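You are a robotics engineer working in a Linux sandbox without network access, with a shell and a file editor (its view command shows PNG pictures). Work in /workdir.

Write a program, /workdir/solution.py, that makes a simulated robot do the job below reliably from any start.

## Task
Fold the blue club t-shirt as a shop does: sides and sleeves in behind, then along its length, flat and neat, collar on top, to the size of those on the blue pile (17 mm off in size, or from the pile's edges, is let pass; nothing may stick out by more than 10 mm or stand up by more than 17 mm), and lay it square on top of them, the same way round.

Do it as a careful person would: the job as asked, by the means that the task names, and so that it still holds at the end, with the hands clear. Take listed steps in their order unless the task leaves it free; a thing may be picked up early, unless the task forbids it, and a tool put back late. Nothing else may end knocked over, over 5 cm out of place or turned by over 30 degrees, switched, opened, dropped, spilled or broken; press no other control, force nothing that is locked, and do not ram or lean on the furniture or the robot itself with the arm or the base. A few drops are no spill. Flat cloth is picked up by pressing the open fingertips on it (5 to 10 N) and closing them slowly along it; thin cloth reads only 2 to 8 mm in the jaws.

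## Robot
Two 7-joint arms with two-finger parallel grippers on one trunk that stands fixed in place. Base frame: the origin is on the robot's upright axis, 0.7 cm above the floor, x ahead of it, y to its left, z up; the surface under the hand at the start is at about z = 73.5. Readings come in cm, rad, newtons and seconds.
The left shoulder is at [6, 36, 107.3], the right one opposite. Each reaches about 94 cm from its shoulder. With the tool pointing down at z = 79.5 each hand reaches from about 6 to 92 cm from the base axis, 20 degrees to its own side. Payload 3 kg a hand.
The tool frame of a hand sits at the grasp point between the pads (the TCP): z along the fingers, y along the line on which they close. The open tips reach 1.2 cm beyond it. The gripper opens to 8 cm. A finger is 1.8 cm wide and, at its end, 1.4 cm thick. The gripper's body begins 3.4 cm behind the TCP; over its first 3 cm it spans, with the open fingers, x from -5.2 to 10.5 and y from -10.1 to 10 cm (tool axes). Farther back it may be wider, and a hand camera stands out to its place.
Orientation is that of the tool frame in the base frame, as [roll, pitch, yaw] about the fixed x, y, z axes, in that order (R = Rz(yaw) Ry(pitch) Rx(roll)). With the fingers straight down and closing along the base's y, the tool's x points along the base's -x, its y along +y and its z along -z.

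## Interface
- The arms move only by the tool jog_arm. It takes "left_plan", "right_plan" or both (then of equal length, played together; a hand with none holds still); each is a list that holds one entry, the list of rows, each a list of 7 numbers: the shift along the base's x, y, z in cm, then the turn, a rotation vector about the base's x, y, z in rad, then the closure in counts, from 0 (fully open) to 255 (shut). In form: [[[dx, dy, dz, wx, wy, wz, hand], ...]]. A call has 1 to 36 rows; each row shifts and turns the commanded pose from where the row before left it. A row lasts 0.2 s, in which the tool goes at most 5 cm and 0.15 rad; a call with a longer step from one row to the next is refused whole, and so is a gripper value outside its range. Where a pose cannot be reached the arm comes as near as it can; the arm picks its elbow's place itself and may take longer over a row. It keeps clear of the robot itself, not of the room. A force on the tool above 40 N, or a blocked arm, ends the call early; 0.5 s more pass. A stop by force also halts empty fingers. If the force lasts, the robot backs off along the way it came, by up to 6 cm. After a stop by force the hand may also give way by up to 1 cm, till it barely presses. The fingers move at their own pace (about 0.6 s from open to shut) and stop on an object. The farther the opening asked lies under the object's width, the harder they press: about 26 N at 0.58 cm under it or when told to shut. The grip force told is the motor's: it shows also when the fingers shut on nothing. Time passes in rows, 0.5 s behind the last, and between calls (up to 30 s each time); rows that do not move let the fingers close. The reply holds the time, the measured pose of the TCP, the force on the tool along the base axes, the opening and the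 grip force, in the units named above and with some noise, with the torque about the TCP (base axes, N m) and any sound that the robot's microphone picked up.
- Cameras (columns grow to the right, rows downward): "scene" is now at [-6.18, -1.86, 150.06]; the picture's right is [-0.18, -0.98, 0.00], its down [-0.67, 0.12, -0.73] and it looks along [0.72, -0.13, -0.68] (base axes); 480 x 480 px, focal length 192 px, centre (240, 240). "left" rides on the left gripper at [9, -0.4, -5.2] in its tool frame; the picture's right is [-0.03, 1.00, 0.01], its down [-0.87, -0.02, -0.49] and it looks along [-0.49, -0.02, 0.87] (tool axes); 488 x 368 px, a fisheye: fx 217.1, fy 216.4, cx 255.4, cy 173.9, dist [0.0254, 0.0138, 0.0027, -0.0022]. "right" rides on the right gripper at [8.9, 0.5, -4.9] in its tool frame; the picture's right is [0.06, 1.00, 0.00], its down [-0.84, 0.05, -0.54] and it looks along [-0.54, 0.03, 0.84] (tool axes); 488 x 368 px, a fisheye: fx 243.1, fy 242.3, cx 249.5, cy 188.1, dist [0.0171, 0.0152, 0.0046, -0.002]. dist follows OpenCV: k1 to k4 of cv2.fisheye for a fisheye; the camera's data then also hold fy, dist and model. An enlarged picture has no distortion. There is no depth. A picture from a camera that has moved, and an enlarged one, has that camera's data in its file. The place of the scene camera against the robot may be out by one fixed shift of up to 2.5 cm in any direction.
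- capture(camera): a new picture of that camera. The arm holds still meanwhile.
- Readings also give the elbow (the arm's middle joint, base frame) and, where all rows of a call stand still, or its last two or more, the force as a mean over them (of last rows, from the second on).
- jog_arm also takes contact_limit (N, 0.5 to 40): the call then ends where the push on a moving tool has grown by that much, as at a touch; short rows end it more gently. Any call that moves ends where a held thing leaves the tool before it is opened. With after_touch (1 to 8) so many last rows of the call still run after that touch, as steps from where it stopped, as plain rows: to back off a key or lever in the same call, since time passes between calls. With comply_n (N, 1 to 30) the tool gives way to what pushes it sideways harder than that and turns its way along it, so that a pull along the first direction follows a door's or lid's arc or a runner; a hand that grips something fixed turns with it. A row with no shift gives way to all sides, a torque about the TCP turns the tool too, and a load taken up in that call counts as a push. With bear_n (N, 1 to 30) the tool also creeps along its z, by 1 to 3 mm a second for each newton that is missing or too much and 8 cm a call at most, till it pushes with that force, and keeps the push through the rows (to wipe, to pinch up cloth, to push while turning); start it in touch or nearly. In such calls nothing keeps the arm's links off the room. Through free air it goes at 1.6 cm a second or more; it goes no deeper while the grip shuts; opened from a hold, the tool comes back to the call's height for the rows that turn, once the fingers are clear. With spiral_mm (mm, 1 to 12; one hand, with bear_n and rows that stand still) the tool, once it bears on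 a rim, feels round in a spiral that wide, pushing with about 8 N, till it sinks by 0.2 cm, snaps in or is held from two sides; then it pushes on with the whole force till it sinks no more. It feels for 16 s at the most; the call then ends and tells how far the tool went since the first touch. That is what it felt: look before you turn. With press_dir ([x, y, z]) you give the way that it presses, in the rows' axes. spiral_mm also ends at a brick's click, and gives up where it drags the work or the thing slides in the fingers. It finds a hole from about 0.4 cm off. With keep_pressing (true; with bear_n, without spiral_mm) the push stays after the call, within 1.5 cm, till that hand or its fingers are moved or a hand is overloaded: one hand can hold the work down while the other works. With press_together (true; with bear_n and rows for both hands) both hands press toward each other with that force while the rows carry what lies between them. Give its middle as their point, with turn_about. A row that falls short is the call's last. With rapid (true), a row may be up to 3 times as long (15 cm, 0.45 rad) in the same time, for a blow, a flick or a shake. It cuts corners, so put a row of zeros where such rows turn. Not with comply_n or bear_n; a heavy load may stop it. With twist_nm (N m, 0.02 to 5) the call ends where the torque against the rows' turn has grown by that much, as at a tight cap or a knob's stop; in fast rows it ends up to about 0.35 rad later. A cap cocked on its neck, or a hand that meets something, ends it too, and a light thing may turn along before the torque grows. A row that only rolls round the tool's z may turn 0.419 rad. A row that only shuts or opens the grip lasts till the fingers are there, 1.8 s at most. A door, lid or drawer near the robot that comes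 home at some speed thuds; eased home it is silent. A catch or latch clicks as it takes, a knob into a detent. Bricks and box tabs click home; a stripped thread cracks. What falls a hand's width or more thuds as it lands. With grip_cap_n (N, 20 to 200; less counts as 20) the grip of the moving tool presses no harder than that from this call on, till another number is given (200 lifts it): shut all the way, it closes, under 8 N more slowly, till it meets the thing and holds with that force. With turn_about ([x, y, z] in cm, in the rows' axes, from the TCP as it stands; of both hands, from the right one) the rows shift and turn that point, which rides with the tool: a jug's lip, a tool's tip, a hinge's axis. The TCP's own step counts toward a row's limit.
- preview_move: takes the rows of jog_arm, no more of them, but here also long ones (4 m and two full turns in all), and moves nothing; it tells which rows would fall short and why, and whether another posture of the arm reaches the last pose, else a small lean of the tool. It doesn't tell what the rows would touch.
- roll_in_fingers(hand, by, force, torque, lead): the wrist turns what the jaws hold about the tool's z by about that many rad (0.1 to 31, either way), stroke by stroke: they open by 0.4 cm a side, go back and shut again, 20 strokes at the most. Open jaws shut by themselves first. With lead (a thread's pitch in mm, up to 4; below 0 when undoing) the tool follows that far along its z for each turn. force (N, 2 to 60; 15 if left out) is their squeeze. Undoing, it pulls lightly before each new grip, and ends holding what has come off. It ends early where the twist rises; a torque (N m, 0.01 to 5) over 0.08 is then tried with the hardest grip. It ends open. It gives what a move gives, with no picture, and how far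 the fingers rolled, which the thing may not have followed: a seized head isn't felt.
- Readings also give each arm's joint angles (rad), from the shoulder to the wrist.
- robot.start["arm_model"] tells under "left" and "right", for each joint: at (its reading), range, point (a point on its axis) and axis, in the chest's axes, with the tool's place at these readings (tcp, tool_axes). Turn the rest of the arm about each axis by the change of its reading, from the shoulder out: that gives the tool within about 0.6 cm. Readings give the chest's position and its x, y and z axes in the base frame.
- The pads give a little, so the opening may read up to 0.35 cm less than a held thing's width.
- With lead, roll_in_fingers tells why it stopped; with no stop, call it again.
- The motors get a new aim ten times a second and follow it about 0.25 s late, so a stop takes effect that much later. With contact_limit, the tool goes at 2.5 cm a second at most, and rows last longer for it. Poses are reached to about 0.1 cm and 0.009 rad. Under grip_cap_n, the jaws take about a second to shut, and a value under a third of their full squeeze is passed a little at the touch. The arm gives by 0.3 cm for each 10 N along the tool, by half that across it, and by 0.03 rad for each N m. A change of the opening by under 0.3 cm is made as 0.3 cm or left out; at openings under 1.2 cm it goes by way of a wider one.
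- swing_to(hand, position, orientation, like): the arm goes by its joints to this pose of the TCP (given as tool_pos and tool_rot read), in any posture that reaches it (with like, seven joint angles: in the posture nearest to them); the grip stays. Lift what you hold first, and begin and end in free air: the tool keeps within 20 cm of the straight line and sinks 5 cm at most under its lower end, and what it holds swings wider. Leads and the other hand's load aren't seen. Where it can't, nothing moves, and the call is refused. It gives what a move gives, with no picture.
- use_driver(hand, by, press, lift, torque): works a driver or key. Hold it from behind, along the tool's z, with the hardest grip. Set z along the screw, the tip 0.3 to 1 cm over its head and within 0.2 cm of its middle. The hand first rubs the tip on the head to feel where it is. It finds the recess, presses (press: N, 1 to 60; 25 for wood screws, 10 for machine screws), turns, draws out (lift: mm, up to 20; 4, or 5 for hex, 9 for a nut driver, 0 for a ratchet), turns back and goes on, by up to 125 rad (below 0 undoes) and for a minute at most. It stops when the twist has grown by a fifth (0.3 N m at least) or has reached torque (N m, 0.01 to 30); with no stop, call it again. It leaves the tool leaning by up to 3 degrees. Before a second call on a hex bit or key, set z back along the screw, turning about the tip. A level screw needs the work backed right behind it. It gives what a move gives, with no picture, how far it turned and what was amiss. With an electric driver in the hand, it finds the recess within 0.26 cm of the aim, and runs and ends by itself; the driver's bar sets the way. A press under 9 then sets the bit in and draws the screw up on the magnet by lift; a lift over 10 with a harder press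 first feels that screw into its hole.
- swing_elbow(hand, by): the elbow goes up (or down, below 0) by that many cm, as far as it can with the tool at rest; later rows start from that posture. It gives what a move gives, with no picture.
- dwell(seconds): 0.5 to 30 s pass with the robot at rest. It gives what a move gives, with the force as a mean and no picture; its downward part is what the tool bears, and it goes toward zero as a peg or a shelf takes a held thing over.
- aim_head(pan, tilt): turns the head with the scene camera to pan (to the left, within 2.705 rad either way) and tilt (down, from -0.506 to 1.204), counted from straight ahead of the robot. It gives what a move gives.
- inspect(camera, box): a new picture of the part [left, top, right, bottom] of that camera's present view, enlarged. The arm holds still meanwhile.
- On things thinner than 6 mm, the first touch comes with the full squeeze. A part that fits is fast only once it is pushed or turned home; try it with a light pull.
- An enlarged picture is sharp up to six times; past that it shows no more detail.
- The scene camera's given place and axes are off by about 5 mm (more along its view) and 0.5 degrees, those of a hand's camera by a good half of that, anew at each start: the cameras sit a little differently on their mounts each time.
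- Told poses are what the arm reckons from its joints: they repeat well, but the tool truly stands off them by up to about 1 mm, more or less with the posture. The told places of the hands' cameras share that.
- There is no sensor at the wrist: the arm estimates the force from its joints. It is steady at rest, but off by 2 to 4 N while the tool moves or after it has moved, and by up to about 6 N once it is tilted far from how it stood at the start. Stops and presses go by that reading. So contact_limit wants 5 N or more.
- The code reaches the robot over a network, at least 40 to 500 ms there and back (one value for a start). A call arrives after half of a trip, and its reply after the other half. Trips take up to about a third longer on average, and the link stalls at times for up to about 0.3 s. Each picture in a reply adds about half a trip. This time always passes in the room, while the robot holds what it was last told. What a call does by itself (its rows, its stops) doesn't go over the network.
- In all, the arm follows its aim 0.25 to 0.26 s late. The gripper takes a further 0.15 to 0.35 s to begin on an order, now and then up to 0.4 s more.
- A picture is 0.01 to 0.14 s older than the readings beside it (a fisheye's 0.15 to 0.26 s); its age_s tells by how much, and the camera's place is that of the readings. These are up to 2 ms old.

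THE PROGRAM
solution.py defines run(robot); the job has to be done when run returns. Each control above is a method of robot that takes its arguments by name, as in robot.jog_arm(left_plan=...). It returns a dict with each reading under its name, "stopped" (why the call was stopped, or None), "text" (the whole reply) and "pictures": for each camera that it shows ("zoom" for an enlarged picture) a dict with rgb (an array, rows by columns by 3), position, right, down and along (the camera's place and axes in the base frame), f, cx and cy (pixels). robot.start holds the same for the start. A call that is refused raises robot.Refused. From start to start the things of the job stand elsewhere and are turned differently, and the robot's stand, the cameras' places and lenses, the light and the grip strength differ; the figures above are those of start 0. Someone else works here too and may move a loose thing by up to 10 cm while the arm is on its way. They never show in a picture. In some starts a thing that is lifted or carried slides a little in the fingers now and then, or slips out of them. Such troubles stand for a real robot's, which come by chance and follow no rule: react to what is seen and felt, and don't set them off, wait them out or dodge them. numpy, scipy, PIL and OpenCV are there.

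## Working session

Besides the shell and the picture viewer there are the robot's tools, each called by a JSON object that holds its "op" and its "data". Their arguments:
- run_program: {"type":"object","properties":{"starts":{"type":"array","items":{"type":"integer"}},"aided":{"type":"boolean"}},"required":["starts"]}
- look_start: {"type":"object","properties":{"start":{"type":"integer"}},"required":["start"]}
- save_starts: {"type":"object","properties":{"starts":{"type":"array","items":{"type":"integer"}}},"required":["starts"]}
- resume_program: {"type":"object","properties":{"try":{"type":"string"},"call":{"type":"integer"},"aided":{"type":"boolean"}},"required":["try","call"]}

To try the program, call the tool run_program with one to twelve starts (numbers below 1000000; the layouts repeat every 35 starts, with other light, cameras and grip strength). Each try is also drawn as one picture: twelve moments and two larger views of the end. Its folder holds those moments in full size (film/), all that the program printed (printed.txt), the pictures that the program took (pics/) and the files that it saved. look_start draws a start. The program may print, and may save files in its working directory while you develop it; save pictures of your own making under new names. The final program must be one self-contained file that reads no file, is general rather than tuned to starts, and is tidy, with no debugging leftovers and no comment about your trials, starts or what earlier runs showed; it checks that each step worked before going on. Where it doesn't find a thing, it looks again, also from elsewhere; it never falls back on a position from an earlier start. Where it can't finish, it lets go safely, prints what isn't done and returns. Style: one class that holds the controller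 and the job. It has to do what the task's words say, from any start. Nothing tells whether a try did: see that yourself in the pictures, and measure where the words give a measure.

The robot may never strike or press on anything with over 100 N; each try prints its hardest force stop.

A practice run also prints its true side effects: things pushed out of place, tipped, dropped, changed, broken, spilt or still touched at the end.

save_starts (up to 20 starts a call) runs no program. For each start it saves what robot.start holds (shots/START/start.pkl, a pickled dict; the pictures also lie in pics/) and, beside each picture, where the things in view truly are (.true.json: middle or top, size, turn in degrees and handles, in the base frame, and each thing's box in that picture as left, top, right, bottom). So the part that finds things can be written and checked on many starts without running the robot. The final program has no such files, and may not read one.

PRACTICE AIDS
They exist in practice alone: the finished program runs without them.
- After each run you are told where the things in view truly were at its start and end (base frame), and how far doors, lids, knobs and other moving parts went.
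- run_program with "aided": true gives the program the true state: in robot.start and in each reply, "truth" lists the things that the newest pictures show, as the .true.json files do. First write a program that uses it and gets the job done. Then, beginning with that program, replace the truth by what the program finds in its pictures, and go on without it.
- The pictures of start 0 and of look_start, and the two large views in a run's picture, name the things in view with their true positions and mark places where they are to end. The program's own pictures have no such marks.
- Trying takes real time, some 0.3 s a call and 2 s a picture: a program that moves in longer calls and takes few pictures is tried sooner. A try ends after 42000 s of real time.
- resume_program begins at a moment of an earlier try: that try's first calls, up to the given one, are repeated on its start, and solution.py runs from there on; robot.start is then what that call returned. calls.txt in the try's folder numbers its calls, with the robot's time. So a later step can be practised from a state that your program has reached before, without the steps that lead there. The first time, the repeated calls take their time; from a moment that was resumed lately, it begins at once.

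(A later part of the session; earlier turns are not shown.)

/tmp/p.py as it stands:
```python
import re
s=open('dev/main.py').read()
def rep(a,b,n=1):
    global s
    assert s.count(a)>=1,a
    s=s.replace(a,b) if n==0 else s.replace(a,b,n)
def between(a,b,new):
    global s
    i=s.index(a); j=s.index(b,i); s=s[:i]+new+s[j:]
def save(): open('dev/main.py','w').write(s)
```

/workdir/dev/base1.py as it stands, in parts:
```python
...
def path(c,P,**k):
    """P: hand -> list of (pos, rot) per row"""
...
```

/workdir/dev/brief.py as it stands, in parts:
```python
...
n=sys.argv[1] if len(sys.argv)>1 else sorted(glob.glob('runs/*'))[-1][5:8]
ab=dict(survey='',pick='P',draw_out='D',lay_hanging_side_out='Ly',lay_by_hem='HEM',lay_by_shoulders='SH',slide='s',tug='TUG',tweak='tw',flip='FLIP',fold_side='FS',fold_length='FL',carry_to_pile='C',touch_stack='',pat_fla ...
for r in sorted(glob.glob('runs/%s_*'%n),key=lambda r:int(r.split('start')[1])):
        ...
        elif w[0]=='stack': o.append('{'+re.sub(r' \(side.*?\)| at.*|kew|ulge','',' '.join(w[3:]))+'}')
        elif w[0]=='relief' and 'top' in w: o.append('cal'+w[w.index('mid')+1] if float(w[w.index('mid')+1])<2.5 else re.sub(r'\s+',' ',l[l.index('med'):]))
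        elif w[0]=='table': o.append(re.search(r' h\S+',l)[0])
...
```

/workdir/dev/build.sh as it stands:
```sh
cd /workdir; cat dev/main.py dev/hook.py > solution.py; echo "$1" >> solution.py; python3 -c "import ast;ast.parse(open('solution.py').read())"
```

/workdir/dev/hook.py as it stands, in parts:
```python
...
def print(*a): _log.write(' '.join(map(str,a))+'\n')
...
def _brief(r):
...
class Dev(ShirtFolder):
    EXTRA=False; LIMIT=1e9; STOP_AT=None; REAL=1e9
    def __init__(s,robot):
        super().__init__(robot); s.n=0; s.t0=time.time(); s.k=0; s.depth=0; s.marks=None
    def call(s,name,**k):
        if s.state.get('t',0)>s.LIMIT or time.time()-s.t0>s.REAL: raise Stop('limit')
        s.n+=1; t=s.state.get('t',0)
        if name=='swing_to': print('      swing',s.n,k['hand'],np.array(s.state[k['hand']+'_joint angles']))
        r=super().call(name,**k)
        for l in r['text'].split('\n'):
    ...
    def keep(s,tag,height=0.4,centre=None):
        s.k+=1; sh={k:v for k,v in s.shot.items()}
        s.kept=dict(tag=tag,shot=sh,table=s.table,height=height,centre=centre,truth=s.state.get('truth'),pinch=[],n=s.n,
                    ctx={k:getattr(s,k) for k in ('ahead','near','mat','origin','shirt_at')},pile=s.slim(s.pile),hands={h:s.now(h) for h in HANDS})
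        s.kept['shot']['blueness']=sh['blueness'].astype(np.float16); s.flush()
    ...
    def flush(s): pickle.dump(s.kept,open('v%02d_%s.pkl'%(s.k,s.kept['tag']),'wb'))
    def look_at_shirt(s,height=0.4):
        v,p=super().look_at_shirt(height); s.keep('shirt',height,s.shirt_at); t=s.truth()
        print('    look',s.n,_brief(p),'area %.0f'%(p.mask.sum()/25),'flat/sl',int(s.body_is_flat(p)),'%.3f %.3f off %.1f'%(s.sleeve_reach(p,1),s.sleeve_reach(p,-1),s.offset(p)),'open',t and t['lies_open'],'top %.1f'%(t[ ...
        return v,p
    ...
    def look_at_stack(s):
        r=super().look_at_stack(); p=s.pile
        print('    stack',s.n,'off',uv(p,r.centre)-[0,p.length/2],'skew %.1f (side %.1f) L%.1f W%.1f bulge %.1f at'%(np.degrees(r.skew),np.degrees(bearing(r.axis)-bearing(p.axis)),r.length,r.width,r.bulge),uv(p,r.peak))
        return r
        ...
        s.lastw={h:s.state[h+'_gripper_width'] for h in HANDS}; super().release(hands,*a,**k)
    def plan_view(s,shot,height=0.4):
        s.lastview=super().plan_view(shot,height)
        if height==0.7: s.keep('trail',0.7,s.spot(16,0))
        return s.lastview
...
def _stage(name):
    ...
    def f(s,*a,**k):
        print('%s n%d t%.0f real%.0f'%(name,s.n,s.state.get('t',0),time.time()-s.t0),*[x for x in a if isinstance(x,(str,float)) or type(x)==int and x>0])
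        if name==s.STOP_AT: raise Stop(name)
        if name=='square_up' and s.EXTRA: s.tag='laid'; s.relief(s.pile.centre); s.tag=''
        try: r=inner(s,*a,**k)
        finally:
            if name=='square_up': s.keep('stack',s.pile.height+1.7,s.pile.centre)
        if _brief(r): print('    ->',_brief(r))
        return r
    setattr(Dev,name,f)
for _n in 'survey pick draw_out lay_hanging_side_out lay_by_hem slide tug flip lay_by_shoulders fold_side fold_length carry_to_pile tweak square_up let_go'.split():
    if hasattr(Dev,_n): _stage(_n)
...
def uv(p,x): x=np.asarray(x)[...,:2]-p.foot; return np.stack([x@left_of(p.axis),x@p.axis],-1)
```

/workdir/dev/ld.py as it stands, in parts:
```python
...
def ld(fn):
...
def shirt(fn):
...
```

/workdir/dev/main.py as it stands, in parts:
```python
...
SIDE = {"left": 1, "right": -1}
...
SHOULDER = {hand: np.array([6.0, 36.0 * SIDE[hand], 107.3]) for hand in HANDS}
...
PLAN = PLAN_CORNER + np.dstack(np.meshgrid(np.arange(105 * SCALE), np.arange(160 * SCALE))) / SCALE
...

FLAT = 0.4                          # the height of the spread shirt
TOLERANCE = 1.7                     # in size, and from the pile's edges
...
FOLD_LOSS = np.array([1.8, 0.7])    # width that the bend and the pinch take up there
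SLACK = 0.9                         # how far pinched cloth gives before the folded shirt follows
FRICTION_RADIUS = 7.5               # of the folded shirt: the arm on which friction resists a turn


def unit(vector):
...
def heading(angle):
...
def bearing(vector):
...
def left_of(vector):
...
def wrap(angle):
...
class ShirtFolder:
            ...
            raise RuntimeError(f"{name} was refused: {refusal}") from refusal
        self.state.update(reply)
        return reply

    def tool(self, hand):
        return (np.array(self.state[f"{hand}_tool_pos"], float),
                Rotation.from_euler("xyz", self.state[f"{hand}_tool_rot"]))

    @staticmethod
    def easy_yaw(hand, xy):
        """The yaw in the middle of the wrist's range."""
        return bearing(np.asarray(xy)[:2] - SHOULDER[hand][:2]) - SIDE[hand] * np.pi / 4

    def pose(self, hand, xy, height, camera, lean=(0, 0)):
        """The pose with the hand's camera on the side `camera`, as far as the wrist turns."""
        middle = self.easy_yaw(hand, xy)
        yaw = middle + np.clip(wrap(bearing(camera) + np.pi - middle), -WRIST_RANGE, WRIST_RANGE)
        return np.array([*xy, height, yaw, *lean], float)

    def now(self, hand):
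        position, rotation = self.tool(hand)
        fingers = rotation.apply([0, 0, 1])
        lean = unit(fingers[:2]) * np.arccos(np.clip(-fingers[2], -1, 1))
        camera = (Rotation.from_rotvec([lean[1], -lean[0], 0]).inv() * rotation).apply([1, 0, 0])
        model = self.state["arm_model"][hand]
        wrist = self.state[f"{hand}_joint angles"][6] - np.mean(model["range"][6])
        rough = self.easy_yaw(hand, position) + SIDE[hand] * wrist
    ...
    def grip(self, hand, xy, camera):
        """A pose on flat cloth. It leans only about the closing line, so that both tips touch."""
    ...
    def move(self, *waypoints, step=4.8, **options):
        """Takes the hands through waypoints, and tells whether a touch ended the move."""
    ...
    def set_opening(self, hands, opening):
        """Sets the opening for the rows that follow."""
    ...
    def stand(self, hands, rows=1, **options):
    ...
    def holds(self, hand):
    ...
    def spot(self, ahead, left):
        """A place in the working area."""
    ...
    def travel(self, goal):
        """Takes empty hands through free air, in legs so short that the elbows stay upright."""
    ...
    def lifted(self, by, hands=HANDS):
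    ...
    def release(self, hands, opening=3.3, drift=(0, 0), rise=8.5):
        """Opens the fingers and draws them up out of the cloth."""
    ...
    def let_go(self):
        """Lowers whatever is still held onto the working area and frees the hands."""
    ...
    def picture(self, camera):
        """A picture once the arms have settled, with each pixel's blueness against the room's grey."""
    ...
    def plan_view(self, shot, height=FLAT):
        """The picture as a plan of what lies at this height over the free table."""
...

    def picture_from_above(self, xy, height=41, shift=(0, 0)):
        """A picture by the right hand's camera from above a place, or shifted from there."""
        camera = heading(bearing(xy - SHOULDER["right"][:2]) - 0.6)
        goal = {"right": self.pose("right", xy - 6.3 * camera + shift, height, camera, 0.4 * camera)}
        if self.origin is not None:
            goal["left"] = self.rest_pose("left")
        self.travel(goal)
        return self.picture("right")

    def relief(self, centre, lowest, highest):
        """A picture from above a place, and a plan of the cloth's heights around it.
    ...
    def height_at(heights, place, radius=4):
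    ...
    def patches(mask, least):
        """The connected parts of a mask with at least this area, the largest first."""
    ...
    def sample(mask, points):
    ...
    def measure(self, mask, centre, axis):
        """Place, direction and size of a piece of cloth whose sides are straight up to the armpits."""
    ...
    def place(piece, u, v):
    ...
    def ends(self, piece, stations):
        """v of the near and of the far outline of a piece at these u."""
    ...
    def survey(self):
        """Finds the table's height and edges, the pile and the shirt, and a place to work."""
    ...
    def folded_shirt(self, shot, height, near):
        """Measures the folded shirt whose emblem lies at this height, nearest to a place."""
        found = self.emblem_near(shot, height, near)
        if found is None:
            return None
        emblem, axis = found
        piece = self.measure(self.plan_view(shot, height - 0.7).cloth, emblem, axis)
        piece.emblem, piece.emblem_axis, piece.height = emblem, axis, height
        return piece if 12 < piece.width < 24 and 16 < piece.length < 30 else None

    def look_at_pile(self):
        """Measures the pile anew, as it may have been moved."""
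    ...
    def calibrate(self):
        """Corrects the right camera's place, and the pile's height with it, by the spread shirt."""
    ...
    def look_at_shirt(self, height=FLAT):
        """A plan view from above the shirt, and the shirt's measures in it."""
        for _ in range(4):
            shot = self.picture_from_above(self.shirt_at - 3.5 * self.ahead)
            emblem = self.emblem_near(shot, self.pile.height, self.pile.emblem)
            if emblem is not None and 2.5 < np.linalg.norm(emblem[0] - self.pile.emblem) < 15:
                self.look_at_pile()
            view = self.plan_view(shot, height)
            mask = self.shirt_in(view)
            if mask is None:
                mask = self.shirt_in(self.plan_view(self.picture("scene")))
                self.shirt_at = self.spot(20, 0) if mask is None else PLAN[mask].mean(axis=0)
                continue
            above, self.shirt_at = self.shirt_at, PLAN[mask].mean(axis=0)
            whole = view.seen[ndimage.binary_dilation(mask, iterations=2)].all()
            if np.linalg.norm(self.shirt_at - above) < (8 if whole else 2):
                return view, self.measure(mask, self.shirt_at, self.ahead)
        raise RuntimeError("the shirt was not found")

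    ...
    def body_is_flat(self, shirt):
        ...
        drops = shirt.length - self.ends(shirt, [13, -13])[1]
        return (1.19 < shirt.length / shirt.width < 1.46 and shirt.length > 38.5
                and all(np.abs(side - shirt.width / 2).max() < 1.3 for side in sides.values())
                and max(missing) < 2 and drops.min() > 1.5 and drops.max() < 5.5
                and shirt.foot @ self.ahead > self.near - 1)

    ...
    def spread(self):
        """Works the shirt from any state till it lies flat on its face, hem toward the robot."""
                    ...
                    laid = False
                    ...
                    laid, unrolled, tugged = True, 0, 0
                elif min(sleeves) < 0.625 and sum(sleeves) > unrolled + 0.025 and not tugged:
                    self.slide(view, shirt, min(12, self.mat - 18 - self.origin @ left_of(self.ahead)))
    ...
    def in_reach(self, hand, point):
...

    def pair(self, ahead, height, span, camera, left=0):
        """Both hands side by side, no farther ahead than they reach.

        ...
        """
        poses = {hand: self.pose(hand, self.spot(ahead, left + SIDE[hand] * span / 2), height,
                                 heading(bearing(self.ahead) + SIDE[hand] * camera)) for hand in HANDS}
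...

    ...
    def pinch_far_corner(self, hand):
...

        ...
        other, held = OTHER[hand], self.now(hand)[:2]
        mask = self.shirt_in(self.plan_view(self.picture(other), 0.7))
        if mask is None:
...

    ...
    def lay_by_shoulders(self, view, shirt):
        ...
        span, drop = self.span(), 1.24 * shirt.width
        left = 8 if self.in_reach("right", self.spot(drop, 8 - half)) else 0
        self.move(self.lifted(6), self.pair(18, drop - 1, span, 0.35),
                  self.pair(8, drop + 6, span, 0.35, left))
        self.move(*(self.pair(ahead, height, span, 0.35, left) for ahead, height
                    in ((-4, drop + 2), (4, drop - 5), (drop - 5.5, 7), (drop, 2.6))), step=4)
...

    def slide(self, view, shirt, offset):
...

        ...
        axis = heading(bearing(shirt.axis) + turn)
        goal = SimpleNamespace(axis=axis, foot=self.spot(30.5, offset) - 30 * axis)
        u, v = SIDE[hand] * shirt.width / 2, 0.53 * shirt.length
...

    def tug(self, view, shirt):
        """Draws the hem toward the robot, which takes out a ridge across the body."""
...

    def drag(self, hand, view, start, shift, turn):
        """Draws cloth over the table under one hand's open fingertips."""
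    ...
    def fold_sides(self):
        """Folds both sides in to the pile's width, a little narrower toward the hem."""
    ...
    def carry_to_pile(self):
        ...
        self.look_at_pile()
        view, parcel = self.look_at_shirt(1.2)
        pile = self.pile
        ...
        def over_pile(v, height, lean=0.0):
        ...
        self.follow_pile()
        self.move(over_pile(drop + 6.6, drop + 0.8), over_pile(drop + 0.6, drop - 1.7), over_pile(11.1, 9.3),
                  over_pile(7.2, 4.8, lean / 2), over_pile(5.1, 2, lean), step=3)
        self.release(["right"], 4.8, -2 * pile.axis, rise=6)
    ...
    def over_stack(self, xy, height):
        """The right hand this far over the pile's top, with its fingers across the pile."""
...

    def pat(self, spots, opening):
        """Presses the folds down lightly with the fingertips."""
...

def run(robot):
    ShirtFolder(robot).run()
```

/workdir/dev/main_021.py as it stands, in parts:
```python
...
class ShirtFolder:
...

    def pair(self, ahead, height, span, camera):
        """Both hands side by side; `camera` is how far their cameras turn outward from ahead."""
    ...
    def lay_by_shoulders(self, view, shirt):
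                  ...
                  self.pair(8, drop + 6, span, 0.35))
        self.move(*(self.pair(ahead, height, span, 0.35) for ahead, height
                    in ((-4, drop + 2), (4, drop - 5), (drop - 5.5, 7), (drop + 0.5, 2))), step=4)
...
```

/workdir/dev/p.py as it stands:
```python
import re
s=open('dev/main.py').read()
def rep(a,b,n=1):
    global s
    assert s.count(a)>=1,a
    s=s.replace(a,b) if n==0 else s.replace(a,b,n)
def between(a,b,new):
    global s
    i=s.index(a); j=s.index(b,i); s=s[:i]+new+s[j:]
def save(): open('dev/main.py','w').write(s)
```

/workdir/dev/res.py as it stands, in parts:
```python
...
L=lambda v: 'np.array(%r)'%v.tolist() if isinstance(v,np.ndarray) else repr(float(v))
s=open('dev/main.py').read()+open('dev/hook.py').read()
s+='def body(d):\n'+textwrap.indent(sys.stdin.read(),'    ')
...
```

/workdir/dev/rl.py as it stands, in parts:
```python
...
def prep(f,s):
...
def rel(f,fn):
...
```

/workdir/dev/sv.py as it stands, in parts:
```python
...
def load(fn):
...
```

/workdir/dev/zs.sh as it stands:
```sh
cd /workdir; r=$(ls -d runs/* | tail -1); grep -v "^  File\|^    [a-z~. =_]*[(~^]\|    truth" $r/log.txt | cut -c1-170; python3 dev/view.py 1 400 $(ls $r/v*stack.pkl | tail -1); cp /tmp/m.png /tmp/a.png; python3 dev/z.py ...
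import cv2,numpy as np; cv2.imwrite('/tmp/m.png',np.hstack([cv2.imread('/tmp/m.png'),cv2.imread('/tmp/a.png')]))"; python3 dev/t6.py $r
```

View /tmp/m.png

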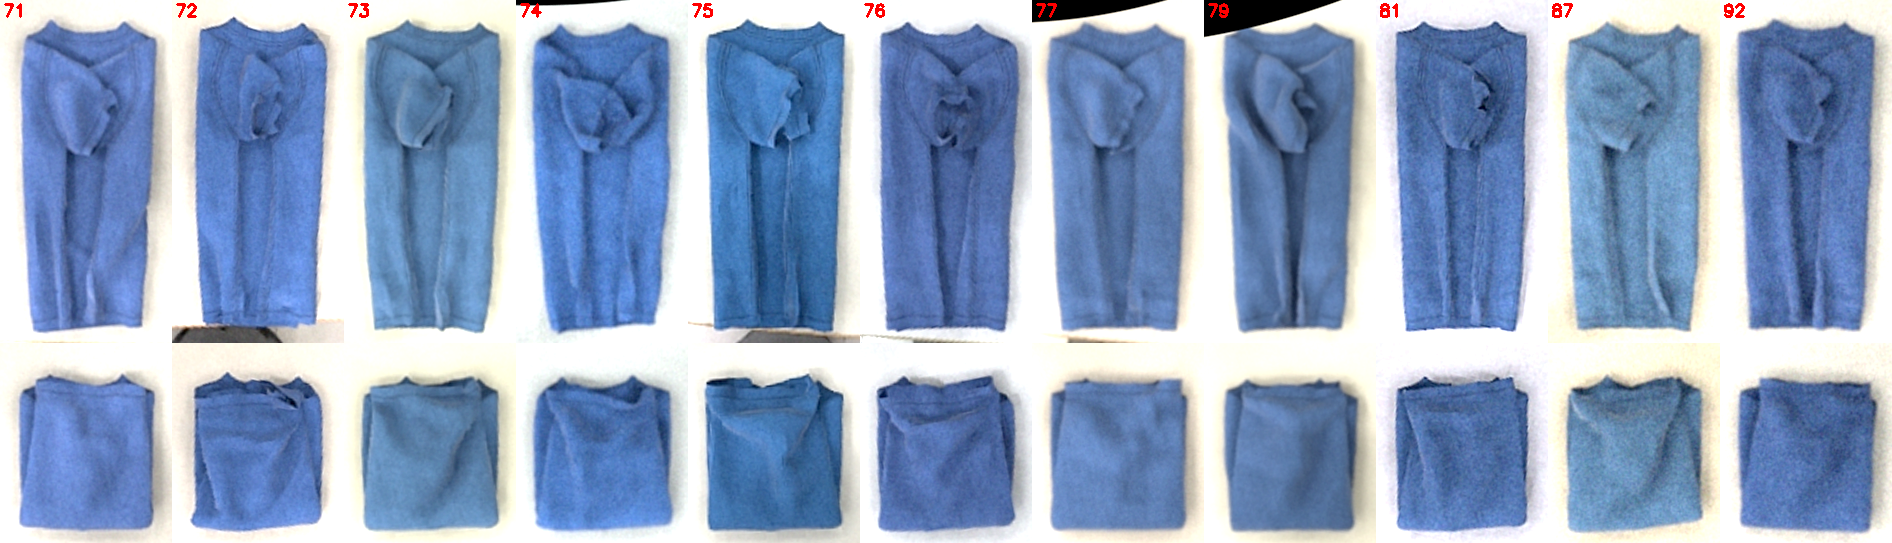

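```bash
cd /workdir && awk '$1>=8 && $1<=22' runs/048_start71/arm.txt | sed "s/ t[0-9.]* / /; s/ \[[^|]*| / /; s/  */ /g"; for r in runs/048_*; do echo $r $(awk '{print $5":"$1}' $r/arm.txt | sort -n | head -3) $(grep "table " $r/log.txt | cut -c16-75); done; python3 dev/view.py 6 250 runs/048_start80/v0[7-9]*.pkl runs/048_start80/v1[0-3]*.pkl runs/048_start76/v0[7-9]*.pkl runs/048_start76/v1[01]*.pkl
```

```text
9 jog_a wall 21 [ 47. -22.9 33. 0. -0.2 0. ] e[ 7. -35. 140.] q[ 0.2 -0.2 0.1 2.3 0.1 1.3 0.2]
10 jog_a wall 21 [ 47. -22.9 33. 0. -0.2 0. ] e[ 7. -35. 140.] q[ 0.2 -0.2 0.1 2.3 0.1 1.3 0.2]
11 jog_a wall 21 [ 47. -22.9 31.3 0. -0.2 0. ] e[ 7. -35. 140.] q[ 0.2 -0.2 0.1 2.3 0.1 1.3 0.2]
12 jog_a wall 18 [ 45. -27.1 32.8 0.8 -0.1 -0.1] e[ 1. -37. 140.] q[ 0.3 -0.4 -0. 2.5 -0.1 1.2 -0.5]
13 jog_a wall 13 [ 43. -31.1 34.5 1.6 0.1 -0.2] e[ -5. -41. 138.] q[ 0.3 -0.6 -0.1 2.6 -0.3 1.1 -1.3]
14 jog_a wall 10 [ 41.5 -34.2 35.5 2.2 0.3 -0.2] e[ -9. -44. 135.] q[ 0.4 -0.8 -0.2 2.7 -0.5 1.1 -1.8]
15 swing wall 18 [ 41.5 -34.2 35.5 2.2 0.3 -0.2] e[-11. -35. 136.] q[ 0. -0.8 0.1 2.7 -0.2 1. -2. ]
16 jog_a wall 17 [ 41. -35.3 36. 2.5 0.3 -0.3] e[-12. -36. 135.] q[ 0.1 -0.8 0.1 2.8 -0.3 0.9 -2.2]
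19 jog_a wall 21 [ 47.8 -29. 27.1 2.5 0.3 -0.2] e[ 0. -34. 139.] q[ 0. -0.4 0.2 2.7 -0.4 0.6 -2. ]
22 jog_a wall 20 [ 47.9 -39.9 26.9 2.5 0.3 -0.2] e[ -0. -35. 139.] q[-0.1 -0.4 0.1 2.8 -0.4 0.5 -2.2]
runs/048_start71 10:14 13:13 16:236 yaw -10.5 near 34.1 mat 45.5 origin [38.5 3.6] pile c[ 47.
runs/048_start72 40:250 40:257 40:259 yaw 12.2 near 46.7 mat 16.5 origin [50. -3.2] pile c[ 83.7
runs/048_start73 16:14 19:219 19:220 yaw 3.5 near 24.5 mat 38.5 origin [38.5 8.8] pile c[ 49.9
runs/048_start74 26:14 28:13 28:23 yaw 4.5 near 26.9 mat 34.5 origin [38.5 9.6] pile c[ 59.5
runs/048_start75 20:264 21:10 21:108 yaw -4.2 near 47.3 mat 44.5 origin [49.5 7.6] pile c[ 68.9
runs/048_start76 19:10 19:11 19:13 yaw -6.0 near 33.5 mat 45.5 origin [38.5 13.1] pile c[ 65.3
runs/048_start77 12:14 14:233 14:234 yaw -12.8 near 35.7 mat 45.0 origin [39.1 4.3] pile c[ 49.
runs/048_start79 13:14 16:13 16:23 yaw -6.5 near 33.3 mat 45.0 origin [38.5 12.7] pile c[ 53.2
runs/048_start80 44:20 45:111 45:112 yaw 12.5 near 36.5 mat 16.0 origin [40.3 -6.4] pile c[ 68.4
runs/048_start81 35:241 35:242 39:256 yaw 4.8 near 30.3 mat 20.0 origin [38.5 -7.8] pile c[ 56.1
runs/048_start87 16:10 16:11 16:13 yaw 12.8 near 33.1 mat 47.0 origin [38.5 12.9] pile c[ 65.2
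runs/048_start92 11:15 13:14 13:189 yaw 10.8 near 30.7 mat 46.0 origin [38.5 9. ] pile c[ 56.5
```

View /tmp/m.png

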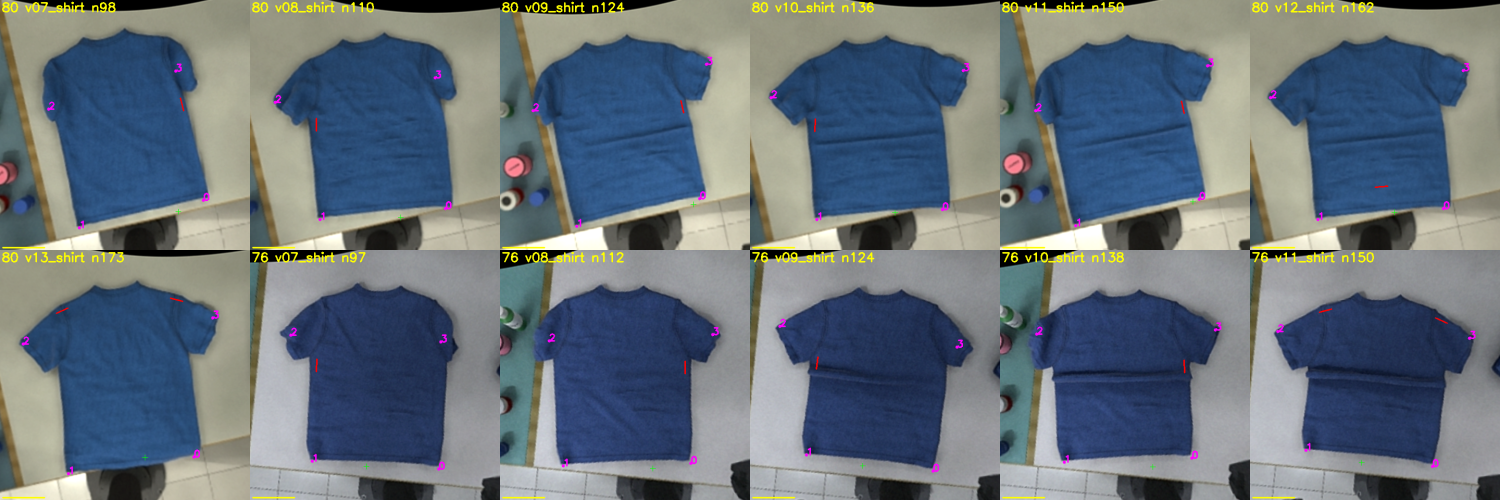

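```bash
cd /workdir && cat > dev/ft.py <<'E'
import sys,os,re; sys.path.insert(0,'/workdir/dev')
from ld import *
for r in sys.argv[1:]:
    tag={}; last=''
    for l in open(r+'/log.txt'):
        w=l.split()
        if w and not l.startswith(' '): last=w[0][-5:]+('L' if w[0]=='slide' and not w[-1].startswith('real') else '')
        if w and w[0]=='look': tag[int(w[1])]=last
    o=[]
    for fn in sorted(glob.glob(r+'/v??_shirt.pkl'))[:16]:
        n=pickle.load(open(fn,'rb'))['n']
        if tag.get(n) in('lders','slide','slideL','tug'):
            f,d,v,s=shirt(fn); o.append('%s %.1f/%.1f a%.0f'%({'lders':'SH','slide':'s','slideL':'sL','tug':'T'}[tag[n]],(s.foot-f.origin)@f.ahead,(s.foot-f.origin)@f.ahead+s.length-44,np.degrees(bearing(s.axis)-bearing(f.ahead))))
    print(r[-2:],'yaw%.0f o-near %.1f:'%(np.degrees(bearing(f.ahead)),f.origin@f.ahead-f.near),' | '.join(o))
E
python3 dev/ft.py runs/048_start{71,72,73,75,77,80,87,92} runs/046_start{37,60,65}
```

```text
71 yaw-10 o-near 3.1: SH -0.8/-1.2 a-1 | s 1.5/0.1 a-0 | sL 0.8/-0.6 a4 | s 0.8/-0.5 a2 | T -0.3/-0.5 a2 | T -0.2/-0.8 a2
72 yaw12 o-near 1.5: SH -0.3/-0.7 a6 | sL 1.5/-0.7 a2 | s 1.1/-1.4 a-6 | sL 1.0/-1.7 a-1 | s 0.8/-1.9 a-4 | sL 0.9/-1.8 a-2 | s 0.7/-1.8 a-5 | T -0.6/-1.8 a-4 | T -0.5/-2.2 a-4
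73 yaw4 o-near 14.5: SH 1.3/0.7 a1 | s 2.7/1.0 a-4 | sL 1.4/-0.5 a4 | s 0.8/-1.0 a-0 | T -0.8/-1.3 a0 | T -0.7/-1.7 a0
75 yaw-4 o-near 1.5: SH 2.2/1.9 a-3 | sL 1.3/-0.1 a3 | s 1.0/-0.4 a1 | sL 0.4/-0.9 a3 | s 0.7/-0.7 a2 | sL 0.4/-0.9 a3 | s 0.9/-0.6 a2 | T -0.3/-0.5 a2 | T -0.3/-0.8 a2
77 yaw-13 o-near 1.5: SH 0.7/0.6 a0 | s 0.9/0.1 a3 | sL 0.6/-0.3 a4 | s 0.7/-0.2 a3 | sL 0.6/-0.5 a4 | s 0.8/-0.2 a3 | s 0.9/-1.0 a3
80 yaw12 o-near 1.5: SH 1.8/1.5 a0 | s 2.2/0.2 a-7 | sL 1.7/-0.9 a-1 | s 0.9/-1.6 a-8 | sL 1.0/-1.7 a-1 | s 0.7/-1.8 a-7 | T -2.2/-1.7 a-7 | SH 0.7/-0.0 a0 | s 2.1/0.3 a-7 | sL 2.0/-0.9 a0 | s 0.9/-2.0 a-7 | sL 1.0/-1.9 a-2
87 yaw13 o-near 7.3: SH 1.4/0.8 a0 | sL 0.8/-0.4 a1 | s 0.8/-0.6 a1 | T -0.0/-0.6 a1 | T 0.1/-1.4 a1
92 yaw11 o-near 8.8: SH 0.8/0.7 a1 | sL 2.2/1.1 a4 | s 1.0/-0.1 a-1 | T 0.1/-0.2 a-2 | T 0.2/-0.7 a-2
37 yaw12 o-near 1.5: SH -0.3/-1.1 a3 | sL 1.3/-0.4 a-1 | s 1.1/-0.6 a-5 | T -0.1/-1.0 a-4
60 yaw-2 o-near 1.5: SH -1.4/-2.1 a-1 | sL 1.7/-1.0 a3 | s 1.1/-1.7 a-1 | sL 0.5/-2.0 a3 | s 0.7/-1.9 a1 | sL 0.5/-2.0 a4 | s 0.8/-1.9 a1 | T -1.4/-1.8 a2
65 yaw-4 o-near 1.5: SH 1.7/0.6 a-0 | sL 1.1/-1.0 a1 | s 0.8/-1.1 a-1 | T -0.2/-1.2 a-0
```

```bash
cd /workdir && cat > /tmp/ov.py <<'E'
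import sys; sys.path.insert(0,'/workdir/dev')
from rl import *
ims=[]
for r in sorted(glob.glob('runs/048_*')):
    if not os.path.exists(r+'/hm_03_.pkl'): continue
    f,d=ld(sorted(glob.glob(r+'/v*stack.pkl'))[-1]); shot,H=rel(f,r+'/hm_03_.pkl'); p=f.pile; o=r[-2:]; row=[]
    for th in (-9,-0.3,0.1):
        m=f.patches(ndimage.binary_fill_holes(H>max(p.height+th,.01)),0)[0]; P=uv(p,PLAN[m])-[0,p.length/2]; s=f.measure(m,p.centre,p.axis)
        ov=np.array([np.percentile(P,99.7,0),-np.percentile(P,.3,0)])-np.array([p.width,p.length])/2-.3
        o+=' | LR%s CF%s sk%5.1f'%(ov[:,0],ov[:,1],np.degrees(bearing(s.axis)-bearing(p.axis)))
        V,U=np.meshgrid(np.arange(25,-3,-.2),np.arange(12.5,-12.5,-.2),indexing='ij'); row.append(f.sample(m,p.foot+U[...,None]*left_of(p.axis)+V[...,None]*p.axis))
    print(o); ims.append(np.uint8(np.dstack(row)*255))
cv2.imwrite('/tmp/m.png',np.hstack(ims))
E
python3 /tmp/ov.py
```

```text
71 | LR[ 0.5 -0.6] CF[-0.2  0.1] sk -4.0 | LR[ 0.5 -0.6] CF[-0.2  0.1] sk -4.0 | LR[ 0.5 -0.6] CF[-0.2  0.1] sk -4.0
72 | LR[-0.4 -0.3] CF[ 1.  -0.3] sk -2.7 | LR[-0.4 -0.7] CF[ 1.  -0.3] sk -0.7 | LR[-0.4 -0.8] CF[ 1.  -0.3] sk -0.8
73 | LR[ 0.3 -0. ] CF[0.2 0.6] sk -3.8 | LR[ 0.3 -0. ] CF[0.2 0.6] sk -3.8 | LR[ 0.3 -0. ] CF[0.2 0.6] sk -3.8
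74 | LR[-0.7  0.7] CF[-1.   0.3] sk  0.6 | LR[-0.7  0.7] CF[-1.   0.3] sk  0.6 | LR[-0.8  0.7] CF[-1.1  0.3] sk  0.3
75 | LR[ 0.9 -0.7] CF[-0.  -0.3] sk -4.6 | LR[ 0.9 -0.7] CF[-0.  -0.3] sk -4.6 | LR[ 0.9 -0.7] CF[-0.  -0.3] sk -4.6
76 | LR[ 0.3 -0. ] CF[0.  0.1] sk  3.6 | LR[ 0.3 -0. ] CF[0.  0.1] sk  3.7 | LR[ 0.3 -0. ] CF[0.1 0.1] sk  5.7
77 | LR[1.6 0.1] CF[ 0.8 -0.6] sk  4.1 | LR[ 1.6 -1.1] CF[ 0.8 -0.6] sk  4.5 | LR[ 1.6 -1.1] CF[ 0.8 -0.6] sk  4.6
79 | LR[-0.8  0.3] CF[-0.5  0.9] sk  0.3 | LR[-1.   0.3] CF[-0.5  0.9] sk -0.8 | LR[-1.1  0.3] CF[-0.5  0.9] sk -1.3
81 | LR[ 0.4 -0.3] CF[-0.3  0.4] sk  0.7 | LR[ 0.4 -0.7] CF[-0.3  0.4] sk  3.9 | LR[ 0.4 -0.7] CF[-0.3  0.4] sk  4.6
87 | LR[-0.3  0. ] CF[ 0.5 -0.1] sk -1.7 | LR[-0.3  0. ] CF[ 0.5 -0.1] sk -1.7 | LR[-0.3  0. ] CF[ 0.5 -0.1] sk -1.7
92 | LR[-0.5  0.6] CF[-0.9  0.8] sk  2.5 | LR[-0.5  0.6] CF[-1.   0.8] sk  2.5 | LR[-0.5  0.6] CF[-1.1  0.8] sk  2.5
```

View /tmp/m.png

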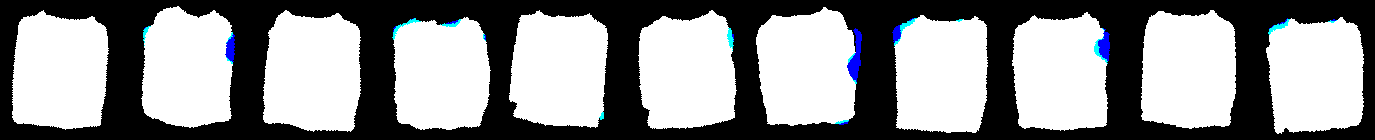

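```bash
cd /workdir && cp dev/main.py dev/main_048.py && python3 - <<'E'
exec(open('dev/p.py').read())
rep('FLAT = 0.4 ','FLAT = 0.7 ')
rep('self.look_at_shirt(1.2)','self.look_at_shirt(1.5)')
rep("self.plan_view(self.picture(other), 0.7)","self.plan_view(self.picture(other), 0.8)")
between('    def picture_from_above','        goal = {"right"','''    def picture_from_above(self, xy, height, shift=(0, 0), turn=None):
        """A picture by the right hand's camera from above a place, or shifted from there.

        The camera is turned to the right of the arm's line: the more the nearer the place is,
        which keeps the elbow from going back toward the wall.
        """
        arm = xy - SHOULDER["right"][:2]
        camera = heading(bearing(arm) - (turn or np.interp(np.linalg.norm(arm), [52, 68], [2.4, 0.6])))
''')
rep('self.picture_from_above(self.shirt_at - 3.5 * self.ahead)','self.picture_from_above(self.shirt_at - 3.5 * self.ahead, 41, turn=0.6)')
rep('1.19 < shirt.length / shirt.width < 1.46 and shirt.length > 38.5','1.12 < shirt.length / shirt.width < 1.46 and shirt.length > 36')
rep('shirt.foot @ self.ahead > self.near - 1)','shirt.foot @ self.ahead > self.near - 1.5)')
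rep('min(sleeves) < 0.625 and','min(sleeves) < 0.6 and')
rep('''        left = 8 if self.in_reach("right", self.spot(drop, 8 - half)) else 0
''','')
rep('''self.pair(18, drop - 1, span, 0.35),
                  self.pair(8, drop + 6, span, 0.35, left))''','''self.pair(18, drop - 1, span, 0.35), self.pair(8, drop + 6, span, 0.35))''')
rep('span, 0.35, left) for','span, 0.35) for')
rep('span, camera, left=0):','span, camera):')
rep('left + SIDE[hand] * span / 2','SIDE[hand] * span / 2')
rep('self.spot(30.5, offset)','self.spot(29.7 + self.slack(shirt), offset)')
between('    def tug(self','    def drag','''    @staticmethod
    def slack(shirt):
        """How much of the shirt's length is taken up by a ridge across the body."""
        return max(1.35 * shirt.width - shirt.length, 0)

    def tug(self, view, shirt):
        """Draws the hem toward the robot, which takes out the slack."""
        self.drag("right", view, self.grip("right", self.place(shirt, 0, 6), shirt.axis),
                  -self.slack(shirt) * shirt.axis, 0)

''')
rep('SLACK = 0.9   ','GIVE = 0.9    ')
rep('''over_pile(drop + 6.6, drop + 0.8), over_pile(drop + 0.6, drop - 1.7), over_pile(11.1, 9.3),
                  over_pile(7.2, 4.8, lean / 2), over_pile(5.1, 2, lean), step=3)''','''over_pile(drop + 6.6, drop + 0.6), over_pile(drop + 0.6, drop - 1.9), over_pile(11.1, 9.1),
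                  over_pile(7.2, 4.6, lean / 2), over_pile(5.2, 1.9, lean), step=3)''')
between('    def pat(self','def run(robot)','''    def pat(self, spots):
        """Presses the folds down lightly with the open fingertips, at these u, v of the pile."""
        self.set_opening(["right"], 8)
        self.travel(self.over_stack(self.pile.centre, 14))
        self.move(*(self.over_stack(self.place(self.pile, u, v), height)
                    for u, v in spots for height in (6.5, 2.8, 1.9, 1.9, 6.5)))

    def nip(self, xy, height):
        """Pinches a little of the cloth that lies on the pile, this far over its top."""
        self.travel(self.over_stack(xy, height + 12))
        for opening, depth in ((2.5, 0.6), (4, 1.1), (5.5, 1.6)):
            self.set_opening(["right"], opening)
            self.move(*(self.over_stack(xy, height + by) for by in (6, 1, -depth)))
            self.set_opening(["right"], 0)
            self.stand(["right"])
            if self.holds("right"):
                return
        raise RuntimeError("the shirt on the pile could not be pinched")

    def tweak(self, stack):
        """Draws the shirt square by a small pinch, as far off its middle as its skew needs."""
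        shift, turn = -stack.offset, -stack.skew
        way, radius = unit(shift), 0.36 * stack.width
        sine = np.clip(FRICTION_RADIUS ** 2 * turn / radius / (np.linalg.norm(shift) + 1e-3), -1, 1)
        lever = radius * heading(bearing(way) - np.arcsin(sine))
        pull = shift + turn * left_of(lever)
        start, top = stack.centre + lever, stack.height - self.pile.height
        end = start + pull + GIVE * unit(pull)
        self.nip(start, top)
        with suppress(RuntimeError):
            self.move(self.over_stack(start, top + 1.2), self.over_stack(end, top + 1.2),
                      self.over_stack(end, top + 0.4), step=0.7)
        self.release(["right"], 5, rise=6)

    def pile_relief(self):
        """A picture from above the pile, the heights around it, and where they peak."""
        shot, heights = self.relief(self.pile.centre, 0, self.pile.height + 9)
        return shot, heights, PLAN[self.patches(heights > heights.max() - 0.05, 0)[0]].mean(axis=0)

    def look_at_stack(self):
        """Measures how the shirt lies on the pile: its offset, its skew, its edges and its bulge."""
        pile = self.pile
        shot, heights, _ = self.pile_relief()
        stack = self.folded_shirt(shot, self.height_at(heights, pile.centre, 8), pile.centre)
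        if stack is None or stack.height < pile.height + 0.7 or stack.axis @ pile.axis < 0.8:
            raise RuntimeError("the shirt does not lie folded and front up on the pile")
        frame = np.array([left_of(pile.axis), pile.axis])
        half = np.array([pile.width, pile.length]) / 2 + 0.3
        edges = np.percentile((PLAN[stack.mask] - pile.centre) @ frame.T, [0.3, 99.7], axis=0) - [-half, half]
        stations = np.linspace(-6, 6, 25)
        fold_slope = stats.theilslopes(self.ends(stack, stations)[0], stations)[0]
        stack.offset = edges.mean(axis=0) @ frame
        stack.skew = wrap(bearing(stack.axis) - bearing(pile.axis)) - fold_slope / 2
        stack.error = max(np.abs(edges).max(), abs(stack.skew) * pile.length / 2)
        stack.bulge = heights.max() - stack.height
        return stack

    def square_up(self):
        """Pats and tweaks the shirt till it lies flat and square on the pile, and checks that it does."""
        for rounds_left in (3, 2, 1, 0):
            self.pat(PATS)
            stack = self.look_at_stack()
            if rounds_left and stack.error > 0.6:
                self.tweak(stack)
            elif stack.bulge < 1.3:
                break
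        if max(stack.error, stack.bulge) > TOLERANCE:
            raise RuntimeError("the shirt does not lie flat and square on the pile")

    def take_off_pile(self):
        """Picks the shirt up by its highest point, if it lies on the pile."""
        _, heights, peak = self.pile_relief()
        if heights.max() > self.pile.height + 1.4:
            self.nip(peak, heights.max() - self.pile.height)
            self.move(self.lifted(20, ["right"]), step=3)

    # ------------------------------------------------------------------ the job

    def persist(self, step, remedy=None):
        """Gives a step three tries."""
        for _ in range(2):
            try:
                return step()
            except RuntimeError as setback:
                print(f"Trying again: {setback}.")
                self.let_go()
                if remedy is not None:
                    remedy()
        return step()

    def fold_and_stack(self):
        self.spread()
        self.calibrate()
        self.look_at_pile()
        self.fold_sides()
        self.persist(self.fold_length)
        self.persist(self.carry_to_pile)
        self.square_up()

    def run(self):
        try:
            self.survey()
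            self.persist(self.fold_and_stack, self.take_off_pile)
            print("The shirt lies folded on the pile.")
        except RuntimeError as failure:
            print(f"Not done: {failure}.")
        if self.origin is not None:
            with suppress(RuntimeError):
                self.let_go()


''')
rep('''FRICTION_RADIUS = 7.5               # of the folded shirt: the arm on which friction resists a turn
''','''FRICTION_RADIUS = 7.5               # of the folded shirt: the arm on which friction resists a turn
PATS = [(0, 17), (0, 12), (0, 7), (0, 2), (3, 2), (3, 8), (3, 15), (-3, 15), (-3, 8), (-3, 2)]
''')
rep('''        piece = self.measure(self.plan_view(shot, height - 0.7).cloth, emblem, axis)
''','''        labels, _ = ndimage.label(self.plan_view(shot, height - 0.7).cloth)
        piece = self.measure(labels == self.sample(labels, emblem[None])[0], emblem, axis)
''')
save()
s=open('dev/hook.py').read()
i=s.index("        print('    stack'"); j=s.index('\n',i)
s=s[:i]+"        print('    stack',s.n,'off',uv(p,p.foot+r.offset),'skew %.1f (side %.1f) L%.1f W%.1f e%.1f bulge %.1f'%(np.degrees(r.skew),np.degrees(bearing(r.axis)-bearing(p.axis)),r.length,r.width,r.error,r.bulge))"+s[j:]
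s=s.replace('def look_at_shirt(s,height=0.4)','def look_at_shirt(s,height=FLAT)').replace('def plan_view(s,shot,height=0.4)','def plan_view(s,shot,height=FLAT)').replace("if height==0.7: s.keep('trail',0.7","if height==0.8: s.keep('trail',0.8").replace("'origin','shirt_at')","'origin','shirt_at','camera_shift')").replace('square_up let_go','square_up take_off_pile let_go')
s=s.replace("        if _brief(r): print('    ->'","        if name=='square_up' and s.REDO and s.REDO(s): s.REDO=None; raise RuntimeError('forced redo')\n        if _brief(r): print('    ->'").replace('EXTRA=False;','EXTRA=False; REDO=None;')
open('dev/hook.py','w').write(s)
s=open('dev/brief.py').read().replace("square_up='SQ'","square_up='SQ',take_off_pile='OFF'").replace("l[l.index('med'):]","l[l.index('max'):]")
open('dev/brief.py','w').write(s)
E
cat > /tmp/ls.py <<'E'
import sys; sys.path.insert(0,'/workdir/dev')
from rl import *
for r in sorted(glob.glob('runs/04[68]_*')):
    if not os.path.exists(r+'/hm_03_.pkl'): continue
    f,d=ld(sorted(glob.glob(r+'/v*stack.pkl'))[-1]); it=iter([prep(f,s) for s in pickle.load(open(r+'/hm_03_.pkl','rb'))]); f.picture_from_above=lambda *a:next(it)
    try: s=f.look_at_stack(); p=f.pile; print(r[-2:],uv(p,p.foot+s.offset),'skew %.1f err %.1f bulge %.1f h %.1f L%.1f W%.1f'%(np.degrees(s.skew),s.error,s.bulge,s.height-p.height,s.length,s.width))
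    except RuntimeError as e: print(r,e)
E
python3 /tmp/ls.py
```

```text
36 [0.8 0.5] skew -2.2 err 1.3 bulge 1.6 h 3.2 L22.7 W17.6
37 [ 0.7 -0.4] skew -2.3 err 1.1 bulge 0.9 h 2.4 L22.3 W18.0
39 [-0.7 -1.5] skew 0.2 err 1.6 bulge 1.1 h 2.6 L22.5 W18.6
55 [-0.8 -1.1] skew -2.0 err 1.6 bulge 0.6 h 2.3 L22.1 W18.7
57 [ 0.1 -0.4] skew -4.1 err 1.2 bulge 0.5 h 3.1 L21.5 W18.5
60 [0.6 0.1] skew -2.9 err 1.0 bulge 0.8 h 2.4 L22.2 W17.7
61 [ 0.3 -0.4] skew 0.8 err 0.7 bulge 0.6 h 3.2 L22.8 W18.2
65 [-0.3 -0.1] skew -3.6 err 0.7 bulge 0.7 h 2.5 L21.5 W18.4
68 [ 0.3 -1.3] skew -5.3 err 1.8 bulge 0.4 h 3.2 L21.7 W17.9
71 [ 0.6 -0.2] skew -4.5 err 0.9 bulge 1.0 h 2.2 L22.5 W18.7
72 [0.3 0.9] skew -3.4 err 1.3 bulge 1.0 h 2.0 L23.4 W17.5
73 [ 0.2 -0.2] skew -6.2 err 1.2 bulge 0.7 h 2.1 L23.1 W18.8
74 [-0.7 -0.8] skew 1.0 err 1.3 bulge 0.8 h 2.0 L21.8 W18.5
75 [1.  0.1] skew -6.1 err 1.4 bulge 0.8 h 2.0 L22.3 W18.9
76 [ 0.1 -0.1] skew 5.5 err 1.1 bulge 0.8 h 2.1 L22.3 W18.7
77 [1.2 0.6] skew 3.0 err 1.5 bulge 0.5 h 2.1 L22.4 W19.1
79 [-0.7 -0.9] skew -2.2 err 1.1 bulge 0.4 h 2.3 L22.6 W18.0
81 [ 0.6 -0.4] skew 0.9 err 0.7 bulge 0.6 h 2.1 L22.9 W18.5
87 [-0.1  0.2] skew -2.8 err 0.5 bulge 0.7 h 2.1 L22.7 W18.8
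92 [-0.6 -1.1] skew 3.7 err 1.2 bulge 0.8 h 2.2 L22.2 W18.2
```

```bash
cd /workdir && sh dev/build.sh "Dev.REAL=5400; Dev.REDO=staticmethod(lambda s:s.near<27)"
```

```text
(no output)
```

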